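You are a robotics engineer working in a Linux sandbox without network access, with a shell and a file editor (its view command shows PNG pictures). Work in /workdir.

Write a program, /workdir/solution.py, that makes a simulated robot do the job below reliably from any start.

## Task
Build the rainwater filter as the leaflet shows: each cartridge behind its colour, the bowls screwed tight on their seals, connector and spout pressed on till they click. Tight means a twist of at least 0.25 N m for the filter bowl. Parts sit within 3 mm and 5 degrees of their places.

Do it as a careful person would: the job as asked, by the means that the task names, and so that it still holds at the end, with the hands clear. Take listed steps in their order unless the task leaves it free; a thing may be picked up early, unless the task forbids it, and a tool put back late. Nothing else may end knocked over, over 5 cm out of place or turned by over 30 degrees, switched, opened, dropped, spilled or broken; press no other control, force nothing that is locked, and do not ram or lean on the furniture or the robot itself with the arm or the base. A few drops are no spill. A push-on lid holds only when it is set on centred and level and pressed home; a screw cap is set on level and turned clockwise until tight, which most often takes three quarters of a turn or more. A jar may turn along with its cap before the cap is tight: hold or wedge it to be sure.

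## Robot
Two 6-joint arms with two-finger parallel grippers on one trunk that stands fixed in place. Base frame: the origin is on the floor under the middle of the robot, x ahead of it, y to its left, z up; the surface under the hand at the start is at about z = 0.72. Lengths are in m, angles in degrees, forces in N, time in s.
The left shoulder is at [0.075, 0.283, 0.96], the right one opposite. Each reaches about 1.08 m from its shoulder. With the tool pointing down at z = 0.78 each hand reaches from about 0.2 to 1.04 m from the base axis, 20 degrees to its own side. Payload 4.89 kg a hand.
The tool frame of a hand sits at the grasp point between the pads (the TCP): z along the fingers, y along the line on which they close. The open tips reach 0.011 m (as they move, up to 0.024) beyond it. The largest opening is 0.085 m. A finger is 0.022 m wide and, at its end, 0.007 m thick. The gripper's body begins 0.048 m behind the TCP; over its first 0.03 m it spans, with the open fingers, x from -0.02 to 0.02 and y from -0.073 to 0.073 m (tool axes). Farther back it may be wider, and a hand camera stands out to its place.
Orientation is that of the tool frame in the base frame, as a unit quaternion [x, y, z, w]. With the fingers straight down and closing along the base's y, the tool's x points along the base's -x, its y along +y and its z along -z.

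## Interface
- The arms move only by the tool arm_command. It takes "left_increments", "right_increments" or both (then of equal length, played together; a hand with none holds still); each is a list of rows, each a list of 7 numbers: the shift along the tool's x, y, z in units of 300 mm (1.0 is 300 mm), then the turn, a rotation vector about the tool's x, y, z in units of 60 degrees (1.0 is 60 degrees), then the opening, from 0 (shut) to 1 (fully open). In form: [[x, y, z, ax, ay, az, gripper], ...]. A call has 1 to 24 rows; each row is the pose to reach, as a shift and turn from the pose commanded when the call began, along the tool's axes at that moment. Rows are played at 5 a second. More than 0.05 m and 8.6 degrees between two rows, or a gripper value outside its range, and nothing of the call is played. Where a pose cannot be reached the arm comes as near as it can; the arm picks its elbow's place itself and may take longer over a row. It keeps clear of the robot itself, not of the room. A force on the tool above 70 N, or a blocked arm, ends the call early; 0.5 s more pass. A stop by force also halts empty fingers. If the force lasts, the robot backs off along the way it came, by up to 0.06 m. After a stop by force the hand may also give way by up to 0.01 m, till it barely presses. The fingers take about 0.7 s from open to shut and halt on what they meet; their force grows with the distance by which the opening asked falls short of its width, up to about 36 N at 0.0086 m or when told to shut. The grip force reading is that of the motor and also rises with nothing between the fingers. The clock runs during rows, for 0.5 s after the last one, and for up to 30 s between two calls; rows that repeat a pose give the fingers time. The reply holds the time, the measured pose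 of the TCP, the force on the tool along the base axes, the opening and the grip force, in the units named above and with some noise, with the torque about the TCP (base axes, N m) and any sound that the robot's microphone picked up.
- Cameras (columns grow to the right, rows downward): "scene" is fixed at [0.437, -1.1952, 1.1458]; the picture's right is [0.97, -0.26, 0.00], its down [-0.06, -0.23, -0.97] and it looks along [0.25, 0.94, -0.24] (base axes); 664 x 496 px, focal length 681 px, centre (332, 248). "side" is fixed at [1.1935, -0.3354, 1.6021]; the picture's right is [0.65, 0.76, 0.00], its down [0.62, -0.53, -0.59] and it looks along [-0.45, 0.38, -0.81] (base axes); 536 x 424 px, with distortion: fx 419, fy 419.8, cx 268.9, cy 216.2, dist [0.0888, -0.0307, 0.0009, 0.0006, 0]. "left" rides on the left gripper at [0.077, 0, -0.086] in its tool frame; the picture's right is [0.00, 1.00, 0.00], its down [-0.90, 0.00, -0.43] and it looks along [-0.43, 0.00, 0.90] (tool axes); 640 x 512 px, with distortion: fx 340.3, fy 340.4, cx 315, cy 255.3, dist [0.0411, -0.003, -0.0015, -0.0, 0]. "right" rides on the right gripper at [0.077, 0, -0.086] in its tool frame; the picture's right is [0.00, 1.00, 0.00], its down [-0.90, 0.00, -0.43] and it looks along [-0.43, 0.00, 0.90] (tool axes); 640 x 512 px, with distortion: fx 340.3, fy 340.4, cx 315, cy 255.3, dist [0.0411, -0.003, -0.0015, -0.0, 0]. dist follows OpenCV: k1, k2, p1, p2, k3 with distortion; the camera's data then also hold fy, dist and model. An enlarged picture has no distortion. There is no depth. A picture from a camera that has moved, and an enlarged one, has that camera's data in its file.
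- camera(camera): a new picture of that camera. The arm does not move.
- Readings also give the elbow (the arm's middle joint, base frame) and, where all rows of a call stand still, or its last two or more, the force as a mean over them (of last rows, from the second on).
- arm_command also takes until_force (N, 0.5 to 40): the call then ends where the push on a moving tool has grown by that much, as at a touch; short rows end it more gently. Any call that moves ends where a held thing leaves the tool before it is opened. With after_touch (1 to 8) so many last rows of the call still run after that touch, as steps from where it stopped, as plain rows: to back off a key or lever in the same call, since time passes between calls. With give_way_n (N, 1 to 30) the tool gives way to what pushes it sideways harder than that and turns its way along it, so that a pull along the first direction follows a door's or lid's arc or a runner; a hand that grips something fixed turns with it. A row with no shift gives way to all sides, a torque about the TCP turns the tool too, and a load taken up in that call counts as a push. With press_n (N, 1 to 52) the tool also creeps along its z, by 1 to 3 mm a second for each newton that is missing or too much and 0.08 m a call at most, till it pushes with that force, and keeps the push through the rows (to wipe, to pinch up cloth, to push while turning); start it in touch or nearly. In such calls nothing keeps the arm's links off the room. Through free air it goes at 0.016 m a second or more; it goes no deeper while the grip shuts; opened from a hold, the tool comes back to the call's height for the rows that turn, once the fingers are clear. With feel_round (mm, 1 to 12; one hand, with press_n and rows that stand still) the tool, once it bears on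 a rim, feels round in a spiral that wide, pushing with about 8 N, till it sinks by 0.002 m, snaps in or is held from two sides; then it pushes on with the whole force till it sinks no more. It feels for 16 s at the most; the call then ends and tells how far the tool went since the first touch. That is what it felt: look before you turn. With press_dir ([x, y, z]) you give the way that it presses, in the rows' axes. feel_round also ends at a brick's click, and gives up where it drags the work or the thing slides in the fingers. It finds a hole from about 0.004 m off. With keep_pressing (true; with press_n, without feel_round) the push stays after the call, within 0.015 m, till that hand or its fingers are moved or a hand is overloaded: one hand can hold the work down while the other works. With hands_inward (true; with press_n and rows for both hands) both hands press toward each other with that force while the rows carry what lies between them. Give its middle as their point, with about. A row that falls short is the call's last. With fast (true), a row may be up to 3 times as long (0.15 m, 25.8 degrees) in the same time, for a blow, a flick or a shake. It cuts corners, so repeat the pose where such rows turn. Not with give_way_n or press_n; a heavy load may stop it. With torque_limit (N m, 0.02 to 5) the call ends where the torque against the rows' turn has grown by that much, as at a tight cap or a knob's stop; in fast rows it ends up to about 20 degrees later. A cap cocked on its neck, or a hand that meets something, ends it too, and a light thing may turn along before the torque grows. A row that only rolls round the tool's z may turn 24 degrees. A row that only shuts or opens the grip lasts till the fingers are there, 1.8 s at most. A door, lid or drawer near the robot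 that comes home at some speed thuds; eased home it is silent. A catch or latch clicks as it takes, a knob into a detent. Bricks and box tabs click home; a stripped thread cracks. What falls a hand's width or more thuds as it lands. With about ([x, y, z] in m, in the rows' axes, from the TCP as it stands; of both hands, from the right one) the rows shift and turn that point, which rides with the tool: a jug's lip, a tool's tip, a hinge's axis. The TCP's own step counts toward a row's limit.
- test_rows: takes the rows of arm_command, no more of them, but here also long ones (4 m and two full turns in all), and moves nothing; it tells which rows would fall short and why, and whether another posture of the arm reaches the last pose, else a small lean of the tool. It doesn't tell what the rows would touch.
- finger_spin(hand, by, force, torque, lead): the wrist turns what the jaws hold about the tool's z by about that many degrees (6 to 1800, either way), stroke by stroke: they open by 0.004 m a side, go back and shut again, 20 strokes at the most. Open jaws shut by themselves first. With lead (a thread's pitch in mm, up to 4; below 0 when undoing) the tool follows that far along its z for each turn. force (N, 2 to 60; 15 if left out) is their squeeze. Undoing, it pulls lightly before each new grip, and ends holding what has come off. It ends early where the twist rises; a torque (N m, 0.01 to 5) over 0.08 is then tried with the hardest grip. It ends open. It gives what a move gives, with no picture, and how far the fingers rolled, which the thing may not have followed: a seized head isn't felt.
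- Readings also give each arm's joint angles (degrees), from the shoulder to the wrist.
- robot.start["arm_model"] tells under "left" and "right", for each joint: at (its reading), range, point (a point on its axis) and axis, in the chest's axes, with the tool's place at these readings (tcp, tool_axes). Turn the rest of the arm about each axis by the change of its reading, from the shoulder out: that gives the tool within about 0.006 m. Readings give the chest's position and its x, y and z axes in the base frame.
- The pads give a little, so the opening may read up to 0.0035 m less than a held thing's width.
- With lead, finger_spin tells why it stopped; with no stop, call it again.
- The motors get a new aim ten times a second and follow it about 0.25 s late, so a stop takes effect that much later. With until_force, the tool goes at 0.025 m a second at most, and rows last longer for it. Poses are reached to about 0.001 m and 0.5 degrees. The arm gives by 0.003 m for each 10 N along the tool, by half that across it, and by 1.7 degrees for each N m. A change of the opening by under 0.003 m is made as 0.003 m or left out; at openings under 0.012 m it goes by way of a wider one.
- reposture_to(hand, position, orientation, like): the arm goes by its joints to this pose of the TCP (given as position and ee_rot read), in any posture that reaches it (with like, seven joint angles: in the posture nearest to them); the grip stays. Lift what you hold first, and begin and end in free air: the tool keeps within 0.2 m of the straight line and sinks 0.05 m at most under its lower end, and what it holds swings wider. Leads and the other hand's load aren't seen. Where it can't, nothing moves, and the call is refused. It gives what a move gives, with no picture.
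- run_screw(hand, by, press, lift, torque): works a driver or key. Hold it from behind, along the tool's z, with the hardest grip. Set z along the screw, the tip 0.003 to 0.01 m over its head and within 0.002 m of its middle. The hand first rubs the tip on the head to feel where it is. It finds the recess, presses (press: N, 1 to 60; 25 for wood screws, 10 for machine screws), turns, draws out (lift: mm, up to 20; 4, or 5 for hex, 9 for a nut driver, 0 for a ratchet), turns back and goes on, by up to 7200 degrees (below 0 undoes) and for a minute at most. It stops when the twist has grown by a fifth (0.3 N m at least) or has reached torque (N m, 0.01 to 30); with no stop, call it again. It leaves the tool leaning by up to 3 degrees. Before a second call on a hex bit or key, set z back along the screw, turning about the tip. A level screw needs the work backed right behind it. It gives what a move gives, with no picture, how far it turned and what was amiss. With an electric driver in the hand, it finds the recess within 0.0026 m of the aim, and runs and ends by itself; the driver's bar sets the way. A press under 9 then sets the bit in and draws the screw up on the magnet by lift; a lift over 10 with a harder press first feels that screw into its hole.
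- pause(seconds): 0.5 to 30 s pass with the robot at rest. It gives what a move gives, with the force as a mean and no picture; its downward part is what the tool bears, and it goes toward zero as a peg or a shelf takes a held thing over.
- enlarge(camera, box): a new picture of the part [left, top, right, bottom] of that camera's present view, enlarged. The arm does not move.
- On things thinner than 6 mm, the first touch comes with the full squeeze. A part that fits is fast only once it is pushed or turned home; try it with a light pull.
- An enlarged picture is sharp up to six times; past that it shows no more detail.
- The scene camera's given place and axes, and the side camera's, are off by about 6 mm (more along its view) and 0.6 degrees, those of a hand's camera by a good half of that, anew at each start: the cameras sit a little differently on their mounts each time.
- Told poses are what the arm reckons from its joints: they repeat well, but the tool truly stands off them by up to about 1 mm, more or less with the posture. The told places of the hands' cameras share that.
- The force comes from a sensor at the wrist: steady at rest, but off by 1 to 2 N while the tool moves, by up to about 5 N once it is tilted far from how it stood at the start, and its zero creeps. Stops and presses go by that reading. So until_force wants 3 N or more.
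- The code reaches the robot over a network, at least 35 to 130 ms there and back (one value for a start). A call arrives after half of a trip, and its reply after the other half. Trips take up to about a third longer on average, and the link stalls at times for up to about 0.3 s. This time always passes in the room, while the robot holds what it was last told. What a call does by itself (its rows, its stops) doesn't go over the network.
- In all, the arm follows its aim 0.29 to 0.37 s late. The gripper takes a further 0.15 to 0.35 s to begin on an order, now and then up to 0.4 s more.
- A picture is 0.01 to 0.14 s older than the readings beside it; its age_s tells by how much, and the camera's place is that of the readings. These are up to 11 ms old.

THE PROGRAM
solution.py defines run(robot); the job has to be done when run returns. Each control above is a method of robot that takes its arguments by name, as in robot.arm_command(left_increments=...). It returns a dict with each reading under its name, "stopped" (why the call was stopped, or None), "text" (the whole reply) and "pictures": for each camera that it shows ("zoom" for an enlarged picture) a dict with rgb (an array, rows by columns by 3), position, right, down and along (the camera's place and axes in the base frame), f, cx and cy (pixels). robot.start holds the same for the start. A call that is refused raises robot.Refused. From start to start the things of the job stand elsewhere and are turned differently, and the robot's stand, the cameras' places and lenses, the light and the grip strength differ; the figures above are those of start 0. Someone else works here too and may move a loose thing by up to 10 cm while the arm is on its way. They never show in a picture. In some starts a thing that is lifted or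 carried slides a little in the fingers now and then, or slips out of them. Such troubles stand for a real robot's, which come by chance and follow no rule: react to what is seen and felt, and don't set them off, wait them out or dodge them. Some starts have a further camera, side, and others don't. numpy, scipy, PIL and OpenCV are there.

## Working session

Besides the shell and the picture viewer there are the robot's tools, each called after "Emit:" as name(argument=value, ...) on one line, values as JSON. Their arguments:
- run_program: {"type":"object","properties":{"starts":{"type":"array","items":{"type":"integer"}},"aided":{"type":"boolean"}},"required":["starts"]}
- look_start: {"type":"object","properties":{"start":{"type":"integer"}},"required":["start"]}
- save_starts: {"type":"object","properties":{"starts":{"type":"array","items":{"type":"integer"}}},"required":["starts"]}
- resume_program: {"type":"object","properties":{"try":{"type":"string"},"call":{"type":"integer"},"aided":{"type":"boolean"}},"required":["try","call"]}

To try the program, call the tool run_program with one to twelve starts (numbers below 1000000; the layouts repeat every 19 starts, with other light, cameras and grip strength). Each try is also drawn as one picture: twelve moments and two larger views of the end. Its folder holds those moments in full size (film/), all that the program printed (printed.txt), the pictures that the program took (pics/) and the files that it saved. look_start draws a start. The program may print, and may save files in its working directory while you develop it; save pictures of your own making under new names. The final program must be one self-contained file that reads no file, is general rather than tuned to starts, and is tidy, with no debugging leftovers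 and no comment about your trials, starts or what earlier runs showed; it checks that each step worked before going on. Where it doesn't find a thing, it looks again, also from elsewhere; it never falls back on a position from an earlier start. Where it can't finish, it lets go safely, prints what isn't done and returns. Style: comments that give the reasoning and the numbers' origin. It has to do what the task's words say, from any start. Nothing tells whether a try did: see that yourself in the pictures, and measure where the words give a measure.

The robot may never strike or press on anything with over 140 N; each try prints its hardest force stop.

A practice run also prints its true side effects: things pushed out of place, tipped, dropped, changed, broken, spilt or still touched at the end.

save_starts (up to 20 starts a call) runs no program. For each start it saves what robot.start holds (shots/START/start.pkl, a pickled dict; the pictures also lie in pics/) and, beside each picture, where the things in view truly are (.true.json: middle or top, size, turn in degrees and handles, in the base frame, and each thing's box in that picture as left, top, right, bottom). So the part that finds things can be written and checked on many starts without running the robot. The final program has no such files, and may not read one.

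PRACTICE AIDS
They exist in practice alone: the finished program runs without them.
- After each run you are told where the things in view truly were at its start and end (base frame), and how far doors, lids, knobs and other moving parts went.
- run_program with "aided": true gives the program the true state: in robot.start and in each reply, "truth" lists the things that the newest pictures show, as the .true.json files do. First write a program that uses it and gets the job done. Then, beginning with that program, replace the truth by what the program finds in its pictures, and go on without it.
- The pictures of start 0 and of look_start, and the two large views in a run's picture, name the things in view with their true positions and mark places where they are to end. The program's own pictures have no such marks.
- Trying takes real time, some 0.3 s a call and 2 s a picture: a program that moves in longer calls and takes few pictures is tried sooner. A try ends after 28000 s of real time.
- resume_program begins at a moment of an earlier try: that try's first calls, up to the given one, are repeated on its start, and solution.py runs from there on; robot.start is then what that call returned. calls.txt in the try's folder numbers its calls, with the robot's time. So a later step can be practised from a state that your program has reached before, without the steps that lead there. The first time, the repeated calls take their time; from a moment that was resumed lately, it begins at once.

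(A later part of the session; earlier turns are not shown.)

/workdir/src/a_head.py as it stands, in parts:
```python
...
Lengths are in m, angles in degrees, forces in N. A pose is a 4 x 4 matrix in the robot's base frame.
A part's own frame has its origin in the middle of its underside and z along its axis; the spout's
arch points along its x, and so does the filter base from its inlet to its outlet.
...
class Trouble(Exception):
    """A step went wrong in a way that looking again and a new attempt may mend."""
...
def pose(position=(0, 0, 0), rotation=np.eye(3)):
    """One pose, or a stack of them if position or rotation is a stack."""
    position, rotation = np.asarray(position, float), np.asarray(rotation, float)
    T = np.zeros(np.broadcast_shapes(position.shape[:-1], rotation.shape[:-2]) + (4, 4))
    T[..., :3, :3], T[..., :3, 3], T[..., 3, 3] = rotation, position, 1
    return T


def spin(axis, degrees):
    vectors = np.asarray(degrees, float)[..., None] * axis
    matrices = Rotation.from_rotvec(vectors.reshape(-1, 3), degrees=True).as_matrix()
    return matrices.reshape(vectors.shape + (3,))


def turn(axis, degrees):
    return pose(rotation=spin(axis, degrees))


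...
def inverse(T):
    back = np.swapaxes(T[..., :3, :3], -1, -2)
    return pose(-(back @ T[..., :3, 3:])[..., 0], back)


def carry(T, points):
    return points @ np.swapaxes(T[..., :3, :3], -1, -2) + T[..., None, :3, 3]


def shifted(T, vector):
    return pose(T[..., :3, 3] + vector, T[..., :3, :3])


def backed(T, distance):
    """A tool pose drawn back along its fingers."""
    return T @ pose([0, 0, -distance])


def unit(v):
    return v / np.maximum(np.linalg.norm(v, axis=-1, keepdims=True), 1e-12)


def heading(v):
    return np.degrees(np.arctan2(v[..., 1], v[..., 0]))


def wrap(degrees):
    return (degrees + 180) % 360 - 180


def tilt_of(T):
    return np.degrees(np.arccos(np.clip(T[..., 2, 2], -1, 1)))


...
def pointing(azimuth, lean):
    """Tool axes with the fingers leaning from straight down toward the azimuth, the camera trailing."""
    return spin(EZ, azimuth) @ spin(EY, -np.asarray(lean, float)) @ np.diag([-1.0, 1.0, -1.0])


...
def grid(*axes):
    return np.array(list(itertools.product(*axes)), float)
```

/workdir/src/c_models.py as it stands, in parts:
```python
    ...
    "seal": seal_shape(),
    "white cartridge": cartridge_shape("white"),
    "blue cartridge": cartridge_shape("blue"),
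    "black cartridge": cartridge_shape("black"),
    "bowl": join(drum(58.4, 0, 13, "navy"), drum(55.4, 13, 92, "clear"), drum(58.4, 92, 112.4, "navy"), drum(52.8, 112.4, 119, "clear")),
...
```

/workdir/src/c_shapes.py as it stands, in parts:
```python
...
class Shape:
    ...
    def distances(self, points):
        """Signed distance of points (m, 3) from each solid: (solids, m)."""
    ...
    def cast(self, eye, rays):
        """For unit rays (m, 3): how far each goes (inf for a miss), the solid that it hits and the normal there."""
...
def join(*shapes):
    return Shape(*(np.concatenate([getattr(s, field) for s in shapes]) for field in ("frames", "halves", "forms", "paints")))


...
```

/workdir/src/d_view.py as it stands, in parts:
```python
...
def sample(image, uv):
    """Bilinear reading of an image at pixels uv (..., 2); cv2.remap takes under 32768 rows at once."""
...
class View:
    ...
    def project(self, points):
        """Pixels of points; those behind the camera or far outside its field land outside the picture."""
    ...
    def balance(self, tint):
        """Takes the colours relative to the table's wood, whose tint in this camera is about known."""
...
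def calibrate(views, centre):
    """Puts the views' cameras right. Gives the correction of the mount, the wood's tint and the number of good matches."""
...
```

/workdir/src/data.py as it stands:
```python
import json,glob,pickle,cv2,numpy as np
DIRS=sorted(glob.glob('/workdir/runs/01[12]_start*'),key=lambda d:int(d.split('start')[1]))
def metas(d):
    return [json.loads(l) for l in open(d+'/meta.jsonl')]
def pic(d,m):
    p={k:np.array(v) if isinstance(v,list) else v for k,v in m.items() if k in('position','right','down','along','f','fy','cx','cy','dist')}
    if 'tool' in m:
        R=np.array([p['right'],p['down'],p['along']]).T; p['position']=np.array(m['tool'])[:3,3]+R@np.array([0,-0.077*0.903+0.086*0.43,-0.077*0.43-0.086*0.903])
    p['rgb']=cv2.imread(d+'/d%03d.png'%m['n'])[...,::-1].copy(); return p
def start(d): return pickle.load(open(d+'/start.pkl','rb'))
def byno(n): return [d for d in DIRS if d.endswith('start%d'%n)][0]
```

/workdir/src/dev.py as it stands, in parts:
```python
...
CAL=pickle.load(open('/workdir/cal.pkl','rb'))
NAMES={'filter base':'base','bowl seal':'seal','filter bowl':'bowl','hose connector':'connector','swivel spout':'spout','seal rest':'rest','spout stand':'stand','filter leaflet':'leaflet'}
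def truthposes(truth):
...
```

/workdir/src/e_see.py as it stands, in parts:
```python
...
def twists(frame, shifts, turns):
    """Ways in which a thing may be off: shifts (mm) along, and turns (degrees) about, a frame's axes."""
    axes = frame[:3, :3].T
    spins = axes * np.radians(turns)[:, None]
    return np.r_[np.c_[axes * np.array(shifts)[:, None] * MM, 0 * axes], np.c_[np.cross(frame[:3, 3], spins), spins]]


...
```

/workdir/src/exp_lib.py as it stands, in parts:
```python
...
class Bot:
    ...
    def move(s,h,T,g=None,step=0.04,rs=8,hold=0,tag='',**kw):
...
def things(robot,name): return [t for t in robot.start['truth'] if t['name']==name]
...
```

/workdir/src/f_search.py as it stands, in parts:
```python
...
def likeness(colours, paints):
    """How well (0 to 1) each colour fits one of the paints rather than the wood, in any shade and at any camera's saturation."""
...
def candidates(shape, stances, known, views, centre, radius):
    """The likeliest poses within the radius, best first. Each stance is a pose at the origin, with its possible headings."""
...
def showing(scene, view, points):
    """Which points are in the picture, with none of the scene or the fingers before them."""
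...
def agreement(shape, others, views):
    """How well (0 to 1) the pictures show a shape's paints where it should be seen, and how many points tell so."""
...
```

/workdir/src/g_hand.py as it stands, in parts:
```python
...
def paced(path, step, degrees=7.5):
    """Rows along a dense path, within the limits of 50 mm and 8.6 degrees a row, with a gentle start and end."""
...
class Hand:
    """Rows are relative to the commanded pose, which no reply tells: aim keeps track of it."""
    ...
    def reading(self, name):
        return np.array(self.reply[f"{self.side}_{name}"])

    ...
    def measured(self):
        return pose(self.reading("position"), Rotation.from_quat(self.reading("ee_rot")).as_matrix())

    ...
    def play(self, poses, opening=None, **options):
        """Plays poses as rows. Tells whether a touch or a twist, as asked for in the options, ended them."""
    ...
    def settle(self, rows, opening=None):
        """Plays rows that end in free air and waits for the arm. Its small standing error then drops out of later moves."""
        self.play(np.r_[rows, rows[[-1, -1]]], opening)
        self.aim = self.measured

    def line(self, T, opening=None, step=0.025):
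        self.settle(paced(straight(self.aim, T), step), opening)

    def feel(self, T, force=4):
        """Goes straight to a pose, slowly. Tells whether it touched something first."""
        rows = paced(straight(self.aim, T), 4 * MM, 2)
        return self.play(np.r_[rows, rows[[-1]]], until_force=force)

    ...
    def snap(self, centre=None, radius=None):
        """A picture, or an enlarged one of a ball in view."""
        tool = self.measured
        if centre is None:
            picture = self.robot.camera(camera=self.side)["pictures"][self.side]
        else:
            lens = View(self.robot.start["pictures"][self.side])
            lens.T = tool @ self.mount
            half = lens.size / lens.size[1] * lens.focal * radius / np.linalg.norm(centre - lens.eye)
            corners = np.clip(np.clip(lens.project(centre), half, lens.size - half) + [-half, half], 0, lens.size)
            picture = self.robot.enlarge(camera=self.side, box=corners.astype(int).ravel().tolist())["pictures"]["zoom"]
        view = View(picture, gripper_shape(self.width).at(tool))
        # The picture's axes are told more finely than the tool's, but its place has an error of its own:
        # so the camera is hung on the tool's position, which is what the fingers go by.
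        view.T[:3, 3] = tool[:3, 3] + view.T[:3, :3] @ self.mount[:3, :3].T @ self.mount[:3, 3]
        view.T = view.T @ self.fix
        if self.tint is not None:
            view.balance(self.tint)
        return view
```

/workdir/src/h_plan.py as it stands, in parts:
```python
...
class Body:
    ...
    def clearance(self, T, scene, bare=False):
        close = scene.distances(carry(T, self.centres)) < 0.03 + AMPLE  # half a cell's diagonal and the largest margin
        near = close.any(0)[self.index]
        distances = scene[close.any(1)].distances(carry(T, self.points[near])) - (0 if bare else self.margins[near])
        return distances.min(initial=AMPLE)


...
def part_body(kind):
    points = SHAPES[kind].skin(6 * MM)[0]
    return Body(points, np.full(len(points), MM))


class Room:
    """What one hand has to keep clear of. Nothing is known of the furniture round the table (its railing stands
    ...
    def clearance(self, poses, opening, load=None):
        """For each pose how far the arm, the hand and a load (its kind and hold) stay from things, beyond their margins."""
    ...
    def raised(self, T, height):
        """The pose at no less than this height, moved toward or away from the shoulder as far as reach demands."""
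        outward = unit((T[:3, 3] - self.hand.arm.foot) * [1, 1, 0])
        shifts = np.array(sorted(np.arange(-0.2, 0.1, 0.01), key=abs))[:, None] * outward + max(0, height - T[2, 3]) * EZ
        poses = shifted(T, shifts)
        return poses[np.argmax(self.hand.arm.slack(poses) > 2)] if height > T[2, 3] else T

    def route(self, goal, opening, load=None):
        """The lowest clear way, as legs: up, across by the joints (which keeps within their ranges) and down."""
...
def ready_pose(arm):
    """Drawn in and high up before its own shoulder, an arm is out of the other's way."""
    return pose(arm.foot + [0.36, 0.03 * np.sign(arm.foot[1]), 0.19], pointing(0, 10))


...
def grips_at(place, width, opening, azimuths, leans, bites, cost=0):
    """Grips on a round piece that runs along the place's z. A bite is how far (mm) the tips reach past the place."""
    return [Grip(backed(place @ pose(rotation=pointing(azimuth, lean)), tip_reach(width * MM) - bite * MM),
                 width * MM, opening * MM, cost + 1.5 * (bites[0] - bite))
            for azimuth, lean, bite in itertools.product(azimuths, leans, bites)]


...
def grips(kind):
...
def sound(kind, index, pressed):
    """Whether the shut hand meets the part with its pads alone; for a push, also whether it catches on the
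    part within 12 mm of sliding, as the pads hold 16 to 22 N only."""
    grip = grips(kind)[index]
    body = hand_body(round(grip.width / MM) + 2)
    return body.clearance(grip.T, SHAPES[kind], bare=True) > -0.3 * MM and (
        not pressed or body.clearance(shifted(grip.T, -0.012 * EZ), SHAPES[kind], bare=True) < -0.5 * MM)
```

```bash
cd /workdir; cat > src/i_bench.py <<'E'


# ---------------------------------------------------------------------------------------------
# What is known of the table, and how it is kept up to date
# ---------------------------------------------------------------------------------------------

# Large and plain things come first, since what has been found explains away its share of the pictures.
INVENTORY = ("base", "leaflet", "seal", "seal", "seal", "rest", "bowl", "bowl", "bowl",
             "blue cartridge", "black cartridge", "white cartridge", "connector", "stand", "spout")
AIDS = ("leaflet", "rest", "stand")  # these only matter as obstacles
LEVELS = {"seal": (0, 13, 29.5), "spout": (12,)}  # mm at which a thing may sit level: on the rest, the base, the stand
FOUND, GONE = 0.34, 0.22  # a thing rates 0.4 to 0.8 where it is, and a false match under 0.3


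class Thing:
    def __init__(self, kind):
        self.kind, self.T = kind, None
        self.sure = False  # whether it is still where it was last seen
        self.seat = None  # its pose on the base, once it sits there
        self.views = []  # the last close pictures of it where it now is
        self.turned = 0  # how far a bowl has been screwed on

    @property
    def shape(self):
        return SHAPES[self.kind].at(self.T)

    @property
    def middle(self):
        return carry(self.T, part_body(self.kind).points).mean(0)


def stances(kind):
    """The ways in which a thing can rest, each with the headings to try. A part that has fallen lies on its side."""
    at = lambda height, R=np.eye(3): pose([0, 0, TABLE + height * MM], R)
    if kind == "spout":  # flat, or propped up at either end
        return [(at(height, spin(EX, side * slope)), np.arange(0, 360, 8))
                for side in (-1, 1) for height, slope in ((12, 93), (24, 99), (10, 76))]
    headings = {"base": np.arange(0, 180, 4), "rest": np.arange(0, 180, 4), "leaflet": np.arange(0, 360, 5)}.get(kind, [0])
    lying = [] if kind in ("base", "seal", *AIDS) else [(at(SHAPES[kind].halves[0, 0] / MM, spin(EX, 90)), np.arange(0, 360, 12))]
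    return [(at(height), headings) for height in LEVELS.get(kind, (0,))] + lying


def refine(kind, T, others, views, tolerance):
    """The fitted pose and its rating. A thing is taken to sit level, unless a free pose fits clearly better."""
    shape, results = SHAPES[kind], []
    middle = pose(carry(T, part_body(kind).points).mean(0))
    level = min((TABLE + height * MM for height in LEVELS.get(kind, (0,))), key=lambda z: abs(z - T[2, 3]))
    if tilt_of(T) < 15 and abs(level - T[2, 3]) < 6 * MM:
        flat = pose([*T[:2, 3], level], spin(EZ, heading(T[:3, 0])))
        swivel = 5 * (kind in ("base", "spout", "rest", "leaflet"))
        # The base's height is left a little free, since the arm's own height is only good to 1 mm.
        found, quality, _ = fit(shape, flat, twists(flat, (10, 10, 0.7 * (kind == "base")), (0, 0, swivel)), others, views, tolerance)
        results.append((quality + 0.07, quality, found))
    if not results or kind == "seal":
        found, quality, _ = fit(shape, T, twists(middle, (10, 10, 6), (10, 10, 10 * (kind == "spout" or tilt_of(T) > 45))),
                                others, views, tolerance)
        results.append((quality, quality, found))
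    _, quality, T = max(results, key=lambda result: result[0])
    return T, quality * np.sqrt(agreement(shape.at(T), others, views)[0])


class Bench:
    """The two hands and all things on the table."""

    def __init__(self, robot):
        self.hands = [Hand(robot, side) for side in HANDS]
        self.hand = None  # the one at work; the other waits in its ready pose
        self.things = [Thing(kind) for kind in INVENTORY]
        self.base = self.things[0]
        self.starts = np.array([hand.aim[:3, 3] for hand in self.hands])

    def scene(self, *without):
        return join(SHAPES["seal"][:0], *(thing.shape for thing in self.things if thing.sure and thing not in without))

    def footprint(self):
        """Points that are known to be over the table."""
        return np.concatenate([carry(thing.T, part_body(thing.kind).centres) for thing in self.things if thing.T is not None] or [self.starts])

    def room(self, hand, *without):
        feet = np.array([each.arm.foot for each in self.hands])
        x, y, z = feet[0] / MM
        # The table, the robot's cross-beam 160 mm under its shoulders, the shoulders and the other arm.
        solids = [box([-2000, 2000], [-2000, 2000], [600, TABLE / MM], "wood"),
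                  box([x - 120, x + 120], [-y - 140, y + 140], [z - 220, z - 160], "hand"),
                  *(rod(foot / MM - 160 * EZ, foot / MM + 70 * EZ, 150, "hand") for foot in feet)]
        for other in self.hands:
            if other is not hand:
                waiting = other.aim if self.hand in (None, hand) else ready_pose(other.arm)
                joints = np.r_[other.arm.joints(other.arm.angles(waiting))[0], [waiting[:3, 3]]] / MM
                solids += [rod(a, b, 170, "hand") for a, b in zip(joints, joints[1:])]
        return Room(hand, join(self.scene(hand.load, *without), *solids), np.r_[self.footprint(), self.starts, feet])

    # Getting about

    def travel(self, hand, goal, opening=None):
        if self.hand not in (None, hand):
            self.park()
        self.hand = hand
        opening = hand.opening if opening is None else opening
        room, load = self.room(hand), hand.load and (hand.load.kind, hand.hold)
        width = hand.width if hand.load else opening
        if opening != hand.opening and room.clearance(hand.aim, width)[0] < AMPLE / 2:  # the fingers need room to move
            self.travel(hand, room.raised(hand.aim, hand.aim[2, 3] + 0.08))
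        legs = room.route(goal, width, load)
        hand.settle(np.concatenate([paced(leg, 0.03 if load else 0.04) for leg in legs]), opening)

    def park(self):
        self.travel(self.hand, ready_pose(self.hand.arm))

    def look(self, centre, distance, toward=None, lean=0):
        """A picture of a place from a distance, by the hand that gets nearest to the wanted bearing and lean."""
        choices = []
        for hand in self.hands:
            bearing = heading(centre - hand.arm.foot) if toward is None else toward
            options = grid(bearing + ROUND, (-20, -10, 0, 10, 20, 30, 40), (1, 1.3))
            axes = pointing(options[:, 0], options[:, 1])
            poses = pose(centre - (axes @ (hand.mount[:3, 3] + distance * options[:, 2:] * hand.mount[:3, 2])[..., None])[..., 0], axes)
            costs = abs(wrap(options[:, 0] - bearing)) + abs(options[:, 1] - lean) + 40 * options[:, 2] + 30 * (hand is not self.hand)
            room = self.room(hand)
            choices += [(cost, room, T) for cost, T, slack in zip(costs, poses, hand.arm.slack(poses)) if slack > 3 and hand.tint is not None]
        for _, room, T in sorted(choices, key=lambda choice: choice[0]):
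            if room.clearance(T, 0.085)[0] > 0.9 * AMPLE:
                self.travel(room.hand, T, 0.085)
                return room.hand.snap()
        raise Trouble("no hand can look there")

    # Finding things

    def survey(self):
        """Each hand calibrates its camera over the spot where it started; those pictures also show the table."""
        views = []
        self.hand = self.hands[1]
        for hand, spot in zip(self.hands, 0.8 * self.starts + 0.2 * self.starts[::-1]):
            own = []
            # Rolls and leans of the tool make a fault in the camera's mount show as a shift of the grain.
            for roll, lean, height in ((-85, 0, 0.3), (0, 0, 0.3), (85, 0, 0.3), (30, 25, 0.3), (-30, -15, 0.38), (0, 15, 0.46)):
                low = pose([*spot[:2], TABLE], pointing(heading(spot) + roll, lean))
                self.travel(hand, self.room(hand).raised(low, TABLE + height), 0.085)
                own.append(hand.snap())
            fix, tint, matches = calibrate(own, spot + 0.08 * unit(spot * [1, 1, 0]))
            if matches < 100:
                print(f"the {hand.side} camera could not be calibrated, so that hand rests")
                continue
            hand.fix, hand.tint = fix, tint
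            for view in own:
                view.balance(tint)
            views += own
        middle = self.starts.mean(0) * [1, 1, 0]
        middle += 0.15 * unit(middle) + TABLE * EZ
        across = np.cross(EZ, unit(middle * [1, 1, 0]))
        for offset in (None, -0.25, 0.25, 0, -0.4, 0.4):
            if offset is not None:
                views.append(self.look(middle + offset * across, 0.5))
            for thing in self.things[:-1]:
                if not thing.sure:
                    self.find(thing, views, middle, 0.7)
            if all(thing.sure for thing in self.things[:-1]):
                break
        # Chrome is hard to make out from afar: the spout is sought from close by, beginning at its stand.
        stand, spout = self.things[-2:]
        spout.T = pose(stand.middle if stand.sure else middle)

    def find(self, thing, views, centre, radius):
        """Seeks a thing in pictures, among the things that are known."""
        kind, others = thing.kind, self.scene(thing)
        guesses = [T for _, T in candidates(SHAPES[kind], stances(kind), others, views, centre, radius)[:40]]
        if kind == "spout" and self.things[-2].sure:
            upright = self.things[-2].T @ pose([0, 0, 0.012]) @ turn(EZ, np.arange(0, 360, 10))
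            guesses[:0] = sorted(upright, key=lambda T: -agreement(SHAPES[kind].at(T), others, views)[0])[:2]
        points = part_body(kind).points
        overlap = lambda T: (others.distances(carry(T, points[::5])).min(0, initial=1) < -2 * MM).mean()
        results = []
        for T in [T for T in guesses if overlap(T) < 0.3][:8 if kind == "spout" else 3]:
            worth = [showing(others, view, carry(T, points[::20])).mean() ** 2 / np.linalg.norm(T[:3, 3] - view.eye) for view in views]
            best = [views[i] for i in np.argsort(worth)[::-1][:4]]
            T, rating = refine(kind, T, others, best, 0.012)
            twin = any(other.sure and other is not thing and other.kind == kind and np.linalg.norm(other.T[:3, 3] - T[:3, 3]) < 0.02
                       for other in self.things)
            if rating > FOUND and overlap(T) < 0.1 and not twin and agreement(SHAPES[kind].at(T), others, best)[1] > 40:
                results.append((rating, T, best))
        if results:
            _, T, best = max(results, key=lambda result: result[0])
            self.update(thing, T)
            thing.sure, thing.views = True, best[:2]
        return thing.sure

    def seek(self, thing):
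        """Looks for a thing round where it was last, from more and more sides, then farther off."""
        middle = self.footprint().mean(0)
        centre = (middle if thing.T is None else thing.T[:3, 3]) * [1, 1, 0] + TABLE * EZ
        bearing, views = heading(centre), []
        for turned, distance, share in ((-45, 0.3, 0), (45, 0.3, 0), (0, 0.4, 0), (90, 0.3, 0), (-90, 0.3, 0), (0, 0.55, 0.5), (0, 0.6, 1)):
            place = centre + share * (middle - centre) * [1, 1, 0]
            views.append(self.look(place, distance, bearing + turned))
            if len(views) > 1 and self.find(thing, views, place, distance - 0.1):
                return
        raise Trouble(f"the {thing.kind} is not to be seen")

    def catch_up(self):
        """Finds again whatever is no longer where it was."""
        for thing in self.things:
            if not thing.sure and thing.T is not None:
                try:
                    self.seek(thing)
                except Trouble:
                    thing.T = None  # if it is needed, it will be sought all over the table

    # Measuring things

    def update(self, thing, T):
        thing.T = T
        for part in self.things:
            if part.seat is not None and thing is self.base:
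                part.T = T @ part.seat

    def measure(self, thing, view):
        """Brings a thing's pose up to date, together with its last pictures if it has not moved since."""
        others = self.scene(thing)
        T, rating = refine(thing.kind, thing.T, others, [view], 6 * MM)
        if rating < GONE:
            thing.sure = False
            raise Trouble(f"the {thing.kind} is not where it was")
        still = gap(T, thing.T)[0] < 4 * MM
        thing.views = [old for old in thing.views[:2] if still and old.side == view.side]
        thing.views.insert(0, view)
        self.update(thing, refine(thing.kind, T, others, thing.views, 2 * MM)[0] if len(thing.views) > 1 else T)

    def review(self, view, *without):
        """Someone else may move things: those in plain view are checked."""
        for thing in self.things:
            if thing.sure and thing.seat is None and thing not in without:
                others, points = self.scene(thing), carry(thing.T, part_body(thing.kind).points[::5])
                if showing(others, view, points).mean() > 0.8 and refine(thing.kind, thing.T, others, [view], 5 * MM)[1] < GONE:
                    thing.sure = False
        if any(not thing.sure and thing.T is not None for thing in self.things):
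            raise Trouble("something has been moved")

    def read_labels(self):
        """The colours before the necks, from the inlet on. Seen from the labels' side the inlet is on the left."""
        base, colours = self.base, {"white": "white", "blue": "navy", "black": "black"}
        patch = grid(np.linspace(-28, 28, 15), [-50], np.linspace(9, 22, 5)) * MM
        ends = [base.T, base.T @ turn(EZ, 180)]
        ends.sort(key=lambda T: -T[:3, 1] @ T[:3, 3])  # the side toward the robot first
        for T in ends * 2:
            view = self.look(carry(T, patch).mean(0), 0.3, heading(T[:3, 1]), 20)
            before = base.T
            self.measure(base, view)
            T = base.T @ inverse(before) @ T
            points = [carry(T, patch + x * MM * EX) for x in NECKS]
            seen = [sample(view.colours, view.project(p))[showing(self.scene(), view, p)] for p in points]
            shares = [{name: likeness(c, [list(PAINTS).index(paint)]).sum() / (len(c) + 5) for name, paint in colours.items()} for c in seen]
            order = max(itertools.permutations(colours), key=lambda order: sum(share[name] for share, name in zip(shares, order)))
            if all(share[name] > 0.3 for share, name in zip(shares, order) if name != "white"):
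                self.update(base, T)
                return order
        raise Trouble("the labels on the base can't be read")
E
python3 - <<'E'
s=open('/workdir/src/g_hand.py').read()
s=s.replace("        view.T = view.T @ self.fix\n","        view.T, view.side = view.T @ self.fix, self.side\n")
open('/workdir/src/g_hand.py','w').write(s)
E
cat > src/j_job.py <<'E'


# ---------------------------------------------------------------------------------------------
# The job
# ---------------------------------------------------------------------------------------------

# A goal is a pose on the base or on the table, and the way of getting there. All heights are over that pose:
# where the part is let go, and where it comes clear of the neck, peg, cartridge or stub that it goes onto.
Goal = namedtuple("Goal", "T on_base way release entry")
Plan = namedtuple("Plan", "cost part goal hand grip spin")
HOVER, NEAR, RETREAT = 0.1, 0.045, 0.07  # how far back the hand looks twice before it grips, and after it lets go
PITCH, THREAD = 3 * MM, 1080  # a bowl sinks 3 mm a turn and meets its seal after three turns
TIGHT = 0.42  # N m: well over the 0.25 that are asked, given a reading that is good to 0.05


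def seat(x, z, way, release, entry):
    return Goal(pose([x * MM, 0, z * MM]), True, way, release * MM, entry * MM)


def on_table(T):
    return Goal(T, False, "set", 0, 0.02)


def strain(arm, poses):
    """What poses (..., k) that follow each other cost: a leaning tool, a rolled wrist and joints near their limits."""
    slack = arm.slack(poses).min(-1)
    cost = 180 - tilt_of(poses[..., 0, :, :]) + abs(arm.angles(poses[..., 0, :, :])[..., 5]) / 15 + 2 * np.maximum(10 - slack, 0)
    return np.where(slack > 0, cost, np.inf)


class Job(Bench):
    def __init__(self, robot):
        super().__init__(robot)
        self.shunned = []  # tool poses at which something went wrong, so that a new attempt is a different one

    def where(self, goal):
        return self.base.T @ goal.T if goal.on_base else goal.T

    # Planning

    def plan(self, part, start, goal, bound=np.inf):
        """The best hand and grip to bring a part from a pose to a goal, if there is one that costs less than the bound."""
        table = grips(part.kind)
        G = np.array([grip.T for grip in table])
        spins = turn(EZ, [0] if part.kind == "spout" else ROUND)
        picks, places = start @ G, (self.where(goal) @ spins)[:, None] @ G
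        low, high = goal.release, goal.entry + 0.02
        sinking = -8 * MM * (goal.way == "press")  # the fingers may slide that far under the push
        picks = np.stack([picks, backed(picks, NEAR / 2), backed(picks, NEAR), backed(picks, HOVER), shifted(picks, 0.04 * EZ)], -3)
        places = np.stack([shifted(places, height * EZ) for height in (low + sinking, (low + high) / 2, high)]
                          + [backed(shifted(places, low * EZ), RETREAT)], -3)
        best = None
        for hand in sorted((hand for hand in self.hands if hand.tint is not None), key=lambda hand: hand is not self.hand):
            whole, room = self.room(hand), self.room(hand, part)
            whole.scene = join(room.scene, SHAPES[part.kind].at(start))
            costs = strain(hand.arm, picks) + 1.5 * strain(hand.arm, places) + [grip.cost for grip in table] + 15 * (hand is not self.hand)
            for T in self.shunned:
                for poses in (picks[..., 0, :, :], places[..., 0, :, :]):
                    distance, angle = gap(T, poses)
                    costs = costs + 25 * ((distance < 0.03) & (angle < 25))
            known = {}

            def extra(poses, grip, load, target):
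                """The cost of passing close to things, or of not seeing the target."""
                key = (np.round(poses[0], 4) + 0).tobytes(), grip.opening
                if key not in known:
                    clear = (room if load else whole).clearance(poses[0], grip.opening)[0]
                    if clear > 0:
                        clear = min(clear, (room if load else whole).clearance(poses[1:4], grip.opening).min() + MM,
                                    room.clearance(poses[0], grip.width)[0], room.clearance(poses[2], grip.width, load)[0] + MM)
                    eye = (poses[2] @ hand.mount)[:3, 3]
                    hidden = room.scene.cast(eye, unit(target - eye)[None])[0][0] < np.linalg.norm(target - eye) - 0.025
                    known[key] = 3 * max(0, 6 - clear / MM) + 10 * hidden if clear > 0 else np.inf
                return known[key]

            for flat in np.argsort(costs, axis=None):
                s, g = divmod(flat, len(table))
                cost, grip = costs[s, g], table[g]
                if cost >= bound:
                    break
                if sound(part.kind, g, goal.way == "press"):
                    cost += extra(picks[g], grip, None, picks[g, 0, :3, 3])
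                    if cost < bound:
                        cost += extra(places[s, g], grip, (part.kind, inverse(grip.T)), self.where(goal)[:3, 3])
                    if cost < bound:
                        bound, best = cost, Plan(cost, part, goal, hand, grip, spins[s])
        return best

    def clearings(self, part, stance, headings):
        """Free places on the table for a part, those nearest to it first."""
        ground, others = self.footprint(), self.scene(part)
        edges = ConvexHull(ground[:, :2]).equations
        spots = grid(*(np.arange(low, high, 0.04) for low, high in zip(ground.min(0)[:2], ground.max(0)[:2])), [0])
        poses = (pose(spots)[:, None] @ turn(EZ, headings) @ stance).reshape(-1, 4, 4)
        points, free = part_body(part.kind).centres, []
        for T in sorted(poses, key=lambda T: np.linalg.norm(T[:3, 3] - part.T[:3, 3])):
            placed = carry(T, points)
            apart = all(gap(T, other)[0] > 0.1 or gap(T, other)[1] > 20 for other in free)
            if apart and (placed[:, :2] @ edges[:, :2].T + edges[:, 2]).max() < 0 and others.distances(placed).min() > 0.025:
                free.append(T)
                yield on_table(T)

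    def waysides(self, part):
        """Where a part can be put in order to take a better hold of it, or to have it out of the way."""
        if part.kind != "spout":
            yield from itertools.islice(self.clearings(part, pose(TABLE * EZ), [0]), 12)
        elif tilt_of(part.T) > 45:
            # It lies as it would by itself, on its socket and its arch, and keeps the same side up.
            lying = pose((TABLE + 0.0125) * EZ, spin(EX, np.sign(part.T[2, 1]) * 93.5))
            yield from itertools.islice(self.clearings(part, lying, ROUND[::2]), 36)

    def choose(self, kind, goal):
        """The next move toward a goal: straight there if that can be done, else by way of another place."""
        parts = [thing for thing in self.things if thing.kind == kind and thing.seat is None]
        if not any(part.sure for part in parts):
            self.seek(parts[0])
        parts = [part for part in parts if part.sure]
        best = None
        for part in parts:
            if not self.lying_on(part):
                best = self.plan(part, part.T, goal, best.cost if best else np.inf) or best
        if best:
            return best
        for part in parts:
            for burden in self.lying_on(part):
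                for stop in self.waysides(burden):
                    if best := self.plan(burden, burden.T, stop):
                        return best
            # The spout can also stand on its outlet, not yet pressed, while the hand changes its grip.
            turned = [goal._replace(T=goal.T @ turn(EZ, side * angle), way="slide") for angle in range(0, 121, 20)
                      for side in (1, -1) if kind == "spout" and tilt_of(part.T) > 45]
            stops = turned + list(self.waysides(part))
            for stop in stops:
                if self.plan(part, shifted(self.where(stop), stop.release * EZ), goal) and (best := self.plan(part, part.T, stop)):
                    return best
            for stop in stops[len(turned):]:
                if best := self.plan(part, part.T, stop):
                    return best
        raise Trouble("no hand can bring it there")

    def lying_on(self, part):
        """The loose parts that would be lifted along with this one."""
        points = carry(part.T, part_body(part.kind).points)
        above = np.concatenate([points + height * EZ for height in (0.006, 0.012, 0.018)])
        return [thing for thing in self.things[1:] if thing.sure and thing.seat is None and thing is not part and thing.kind not in AIDS
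                and thing.shape.distances(above).min() < min(-MM, thing.shape.distances(points - 0.006 * EZ).min())]

    # Taking and bringing

    def take(self, plan):
        """The part is measured twice on the way in, and must still be there before the fingers shut."""
        part, hand, grip, planned = plan.part, plan.hand, plan.grip, plan.part.T
        self.travel(hand, backed(part.T @ grip.T, HOVER), grip.opening)
        view = hand.snap()
        self.measure(part, view)
        self.review(view, part)
        hand.line(backed(part.T @ grip.T, NEAR))
        self.measure(part, hand.snap())
        distance, angle = gap(planned, part.T)
        if distance > 8 * MM or angle > 10 or self.room(hand).clearance(part.T @ grip.T, grip.opening)[0] < -1.5 * MM:
            raise Trouble("it lies otherwise than was thought")
        hand.line(backed(part.T @ grip.T, NEAR - 5 * MM))
        if hand.feel(part.T @ grip.T) and gap(hand.measured, part.T @ grip.T)[0] > 2.5 * MM:
            self.shunned.append(part.T @ grip.T)
            raise Trouble("the fingers touched something on the way in")
        view = hand.snap()
        share, points = agreement(part.shape, self.scene(part), [view])
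        if points > 20 and share < 0.3:
            part.sure = False
            raise Trouble(f"the {part.kind} is not between the fingers")
        hand.grip(0)
        if not -4 * MM < hand.width - grip.width < 3 * MM or hand.width < 3 * MM:
            self.shunned.append(part.T @ grip.T)
            hand.grip(grip.opening)
            part.sure = False
            raise Trouble("the fingers did not close on it")
        # The shutting fingers have centred the part between them.
        off = (inverse(hand.measured) @ part.T @ grip.T)[1, 3]
        hand.load, hand.hold = part, pose([0, -off, 0]) @ inverse(hand.measured) @ part.T
        part.views = []
        hand.line(shifted(hand.aim, 0.04 * EZ), step=0.015)

    def measure_hold(self, hand, view):
        """A part may have slid along the pads or swung between them; across them it can't move."""
        part = hand.load
        pads = backed(hand.measured, -0.015)
        shape, others = SHAPES[part.kind], self.scene(part)
        freedom = twists(pads, (2, 0.3, 2), (0.3, 1.5, 0.3))
        if part.kind == "spout":
            freedom = np.r_[freedom, twists(part.T, (0, 0, 0), (0, 0, 3))]
        T, quality, weight = fit(shape, part.T, freedom, others, [view], 5 * MM)
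        if weight > 15 and quality > GONE:
            part.T, hand.hold = T, inverse(hand.measured) @ T

    def bring(self, plan, attempts=3):
        part, goal, hand = plan.part, plan.goal, plan.hand
        target = lambda height: shifted(self.where(goal) @ plan.spin @ inverse(hand.hold), height * EZ)
        for attempt in range(attempts):
            self.travel(hand, target(goal.entry + 0.02))
            view = hand.snap()
            if goal.on_base:
                self.measure(self.base, view)
            self.measure_hold(hand, view if part.kind not in ("connector", "spout") else hand.snap(part.T[:3, 3] + 0.03 * EZ, 0.05))
            hand.line(target(goal.entry + 0.008))
            if self.lower(hand, goal, target):
                break
            hand.line(target(goal.entry + 0.02), step=0.01)
        else:
            self.shunned.append(target(0))
            raise Trouble("it does not go on")
        hand.load = None
        hand.grip(plan.grip.opening)
        hand.line(backed(hand.aim, RETREAT), step=0.015)
        self.check_seat(part, goal, plan.spin, hand.snap())

    def lower(self, hand, goal, target):
        """Tells whether the part went down to where it is let go."""
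        left = lambda: hand.measured[2, 3] - target(0)[2, 3]
        if goal.way in ("press", "slide"):
            return self.slide_on(hand, goal, target, left) and (goal.way == "slide" or self.press_home(hand, left))
        # A seal is let go just over the neck, where the inner finger leaves room, and drops round it.
        hand.feel(target(goal.release - 4 * MM * (goal.way != "drop")))
        return left() < goal.release + 4 * MM

    def press(self, hand, force, rows, **options):
        down = (hand.aim[:3, :3].T @ -EZ).tolist()
        hand.play(hand.aim[None].repeat(rows, 0), press_n=force, press_dir=down, **options)

    def slide_on(self, hand, goal, target, left):
        """A socket finds its stub from 1 mm off. If it stops on the rim it is lifted and tried nearby, first along
        the camera's line of sight, where the measurement is least sure."""
        ahead = unit((hand.aim @ hand.mount)[:3, 2] * [1, 1, 0])
        for forward, aside in ((0, 0), (1, 0), (-1, 0), (0, 1), (0, -1), (2, 0), (-2, 0), (1, 1), (-1, -1), (1, -1), (-1, 1)):
            shift = 1.2 * MM * (forward * ahead + aside * np.cross(EZ, ahead))
            hand.line(shifted(target(goal.entry + 4 * MM), shift), step=0.005)
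            hand.feel(shifted(target(goal.release - 2 * MM), shift))
            if left() > goal.release + 4 * MM:
                self.press(hand, 7, 8)
            if left() < goal.release + 4 * MM:
                return True
            hand.line(shifted(hand.aim, (goal.entry + 4 * MM - left()) * EZ), step=0.005)
        return False

    def press_home(self, hand, left):
        """Push fits take up to 24 N. The click tells that one is home; if none is heard, a light pull must."""
        for force in (28, 34, 40):
            self.press(hand, force, 14)
            if any(sound in self.heard(hand) for sound in ("snap", "click")):
                return True
        return hand.feel(shifted(hand.aim, 6 * MM * EZ), 5)

    @staticmethod
    def heard(hand):
        return " ".join(line for line in hand.reply["text"].splitlines() if "heard" in line)

    def check_seat(self, part, goal, spin, view):
        """Measures a part that has been let go, and counts it as mounted if it is within the task's 3 mm and 5 degrees."""
        rests = goal.release if goal.way in ("screw", "slide") else 0
        expected = shifted(self.where(goal) @ spin, rests * EZ)
        part.T = expected
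        if not goal.on_base:
            return self.measure(part, view)
        freedom = twists(pose(part.middle), (2, 2, 2), (4, 4, 4 * (part.kind == "spout")))
        T, quality, _ = fit(SHAPES[part.kind], expected, freedom, self.scene(part), [view], 5 * MM)
        distance, angle = gap(T, expected)
        if goal.way == "slide":
            return
        if quality < GONE or distance > 3 * MM or angle > 5:
            part.sure = False
            raise Trouble("it does not sit in its place")
        part.seat = inverse(self.base.T) @ expected

    # Screwing

    def plan_strokes(self, bowl):
        """The hand and grip that can turn a bowl farthest at a time, where such a stroke begins, and its angle."""
        angles, options = np.arange(0, -720, -6), []
        for hand, lean in itertools.product((hand for hand in self.hands if hand.tint is not None), (0, 8, -8, 16, -16, 24, -24)):
            grip = grips_at(pose([0, 0, 0.107]), 58, 68, [0], [lean], [9])[0]
            poses = bowl.T @ turn(EZ, angles[:60]) @ grip.T
            free = np.minimum(hand.arm.slack(poses), hand.arm.slack(backed(poses, NEAR))) > 1
            lowest = shifted(poses[free], -PITCH * (THREAD - bowl.turned) / 360 * EZ)
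            if free.any():
                free[free] = self.room(hand, bowl).clearance(lowest, grip.opening) > 0
            run = 0
            for i, is_free in enumerate(np.r_[free, free]):
                run = min(run + 1, 56) * is_free
                sweep = 6 * (run - 1)
                options.append((sweep / (1 + abs(lean) / 10) * (1 if hand is self.hand else 0.6), hand, grip, angles[i] + sweep, sweep))
        _, hand, grip, first, sweep = max(options, key=lambda option: option[0])
        if sweep < 30:
            raise Trouble("no hand has room to turn it")
        return hand, grip, first, sweep

    def screw(self, bowl):
        hand, grip, first, sweep = self.plan_strokes(bowl)
        start = lambda: bowl.T @ turn(EZ, first) @ grip.T
        quick = 23 if tilt_of(grip.T) > 179 else 7.5  # only a pure roll may take 24 degrees a row

        def stroke(angle, pace, pitch=PITCH, **options):
            """Turns the hand clockwise about the bowl's axis, sinking with the thread."""
            angles = np.linspace(0, angle, int(np.ceil(abs(angle) / pace)) + 1)[1:]
            before = hand.aim @ inverse(grip.T)
            poses = before @ pose(-pitch / 360 * angles[:, None] * EZ, spin(EZ, -angles)) @ grip.T
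            stopped = hand.play(np.r_[poses, poses[[-1]]], **options)
            done = angle + wrap(-heading((inverse(before) @ hand.measured @ inverse(grip.T))[:3, 0]) - angle)
            done -= 360 * (done > angle + 10)
            if pitch:
                bowl.turned += done
                bowl.seat = shifted(bowl.seat, -pitch * done / 360 * EZ)
                self.update(self.base, self.base.T)
            return stopped, done

        def regrip(back):
            """Gives the torque's reading with the fingers open."""
            hand.grip(grip.opening)
            if back:
                stroke(-back, quick, 0)
            hand.line(start())
            zero = hand.reading("torque")[2]
            hand.grip(0)
            if abs(hand.width - grip.width) > 4 * MM:
                raise Trouble("the fingers did not close on it")
            return zero

        self.travel(hand, backed(start(), NEAR), grip.opening)
        self.measure(self.base, hand.snap())
        if hand.feel(start()):
            raise Trouble("the fingers touched something on the way in")
        used, snug = 0, False
        regrip(0)
        while not snug:
            if bowl.turned > THREAD + 540:
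                raise Trouble("its thread does not bite")
            if used > sweep - 15:
                regrip(used)
                used = 0
            # A stop takes 0.3 s and the twist rises by 0.07 N m a degree, so the last quarter turn is made slowly.
            free = THREAD - 90 - bowl.turned
            angle, pace = (min(sweep - used, free), quick) if free > 10 else (min(sweep - used, 66), 3)
            snug, done = stroke(angle, pace, torque_limit=0.15 if pace == 3 else 0.25)
            used += done
        zero = regrip(used)
        for _ in range(min(20, sweep // 2)):
            stroke(1.5, 1)
            if hand.reading("torque")[2] - zero > TIGHT:
                break
        else:
            raise Trouble("the twist does not rise")
        hand.grip(grip.opening)
        hand.line(backed(hand.aim, NEAR))
        if bowl.turned < THREAD - 180:
            raise Trouble("it jammed before it reached its seal")

    # The steps

    def recover(self, plan):
        """Leaves the hand empty and clear of things; a part still held goes back to where it came from."""
        hand = self.hand
        if hand.load:
            self.bring(plan._replace(goal=on_table(self.origin), spin=np.eye(4)), 1)
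        if hand.aim[2, 3] < TABLE + 0.25:
            if hand.opening < hand.width + 3 * MM and hand.width > 3 * MM:
                hand.grip(hand.width + 0.01)
            back = backed(hand.aim, 0.04)
            hand.line(back if hand.arm.slack(back) > 0 else self.room(hand).raised(hand.aim, hand.aim[2, 3] + 0.04), step=0.015)

    def mount(self, kind, goal):
        part = plan = None
        for _ in range(9):
            try:
                if part is None:
                    self.catch_up()
                    plan = self.choose(kind, goal)
                    self.origin = plan.part.T
                    self.take(plan)
                    self.bring(plan)
                    part = plan.part if plan.goal is goal else None
                if part:
                    if goal.way == "screw":
                        self.screw(part)
                    return
            except Trouble as trouble:
                print(f"{kind}: {trouble}")
                try:
                    self.recover(plan)
                except Trouble as second:
                    print(f"{kind}: {second}")
        raise Trouble(f"the {kind} could not be fitted")

    def steps(self, colours):
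        """The leaflet's steps. Within each the far necks come first, so that no hand leans over what it has just built."""
        necks = sorted(zip(NECKS, colours), key=lambda neck: -np.linalg.norm(carry(self.base.T, neck[0] * MM * EX[None])))
        return ([(f"the seal at the {colour} label", "seal", seat(x, 29.5, "drop", 21, 40)) for x, colour in necks]
                + [(f"the {colour} cartridge", f"{colour} cartridge", seat(x, 48, "set", 0, 20)) for x, colour in necks]
                + [(f"the bowl at the {colour} label", "bowl", seat(x, 35, "screw", 9, 113)) for x, colour in necks]
                + [("the hose connector", "connector", seat(-PORT, 35, "press", 4, 18)), ("the spout", "spout", seat(PORT, 35, "press", 4, 18))])


def run(robot):
    job = Job(robot)
    undone = ["the whole filter"]
    try:
        job.survey()
        if not job.base.sure:
            job.seek(job.base)
        steps = job.steps(job.read_labels())
        undone = [name for name, _, _ in steps]
        for name, kind, goal in steps:
            job.mount(kind, goal)
            undone.remove(name)
    except Trouble as trouble:
        print(f"giving up: {trouble}")
    try:
        job.park()
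    except Trouble as trouble:
        print(f"the hand stays where it is: {trouble}")
    print("not done: " + ", ".join(undone) if undone else "the filter is built")
E
cat > t20.py <<'E'
# offline planning on the 19 layouts, with true poses
exec(open('/workdir/src/dev.py').read())
np.set_printoptions(suppress=True,linewidth=170,precision=3)
SP=pickle.load(open('spouts.pkl','rb'))
LEAF=pickle.load(open('leaf.pkl','rb')) if os.path.exists('leaf.pkl') else {}
class R:
    class Refused(Exception): pass
def world(n):
    r=R(); r.start=pickle.load(open(f'shots/{n}/start.pkl','rb')); job=Job(r); tr=[]
    for f in glob.glob(f'shots/{n}/pics/*.true.json')+glob.glob(f'shots/{n+19}/pics/*.true.json'):
        j=json.load(open(f)); j=j if isinstance(j,list) else j['things']
        for t in j:
            if not any(t['name']==u['name'] and np.linalg.norm(np.array(t['centre'])-u['centre'])<0.01 for u in tr): tr.append(t)
    return job,tr
if __name__=='__main__':
    job,tr=world(5); print(tr[:2],[t['name'] for t in tr])
E
python3 t20.py
```

```text
[{'name': 'filter base', 'centre': [0.695, 0.013, 0.754], 'size': [0.36, 0.1, 0.068], 'yaw': 94.0, 'tilt': 0, 'foot_top_z': [0.72, 0.788], 'box': [252, 187, 338, 297]}, {'name': 'bowl seal', 'centre': [0.542, -0.261, 0.735], 'size': [0.06, 0.06, 0.005], 'yaw': -83.0, 'tilt': 0, 'foot_top_z': [0.733, 0.738], 'box': [175, 277, 201, 300]}] ['filter base', 'bowl seal', 'white cartridge', 'bowl seal', 'blue cartridge', 'bowl seal', 'black cartridge', 'filter bowl', 'filter bowl', 'filter bowl', 'hose connector', 'swivel spout', 'seal rest', 'spout stand']
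```

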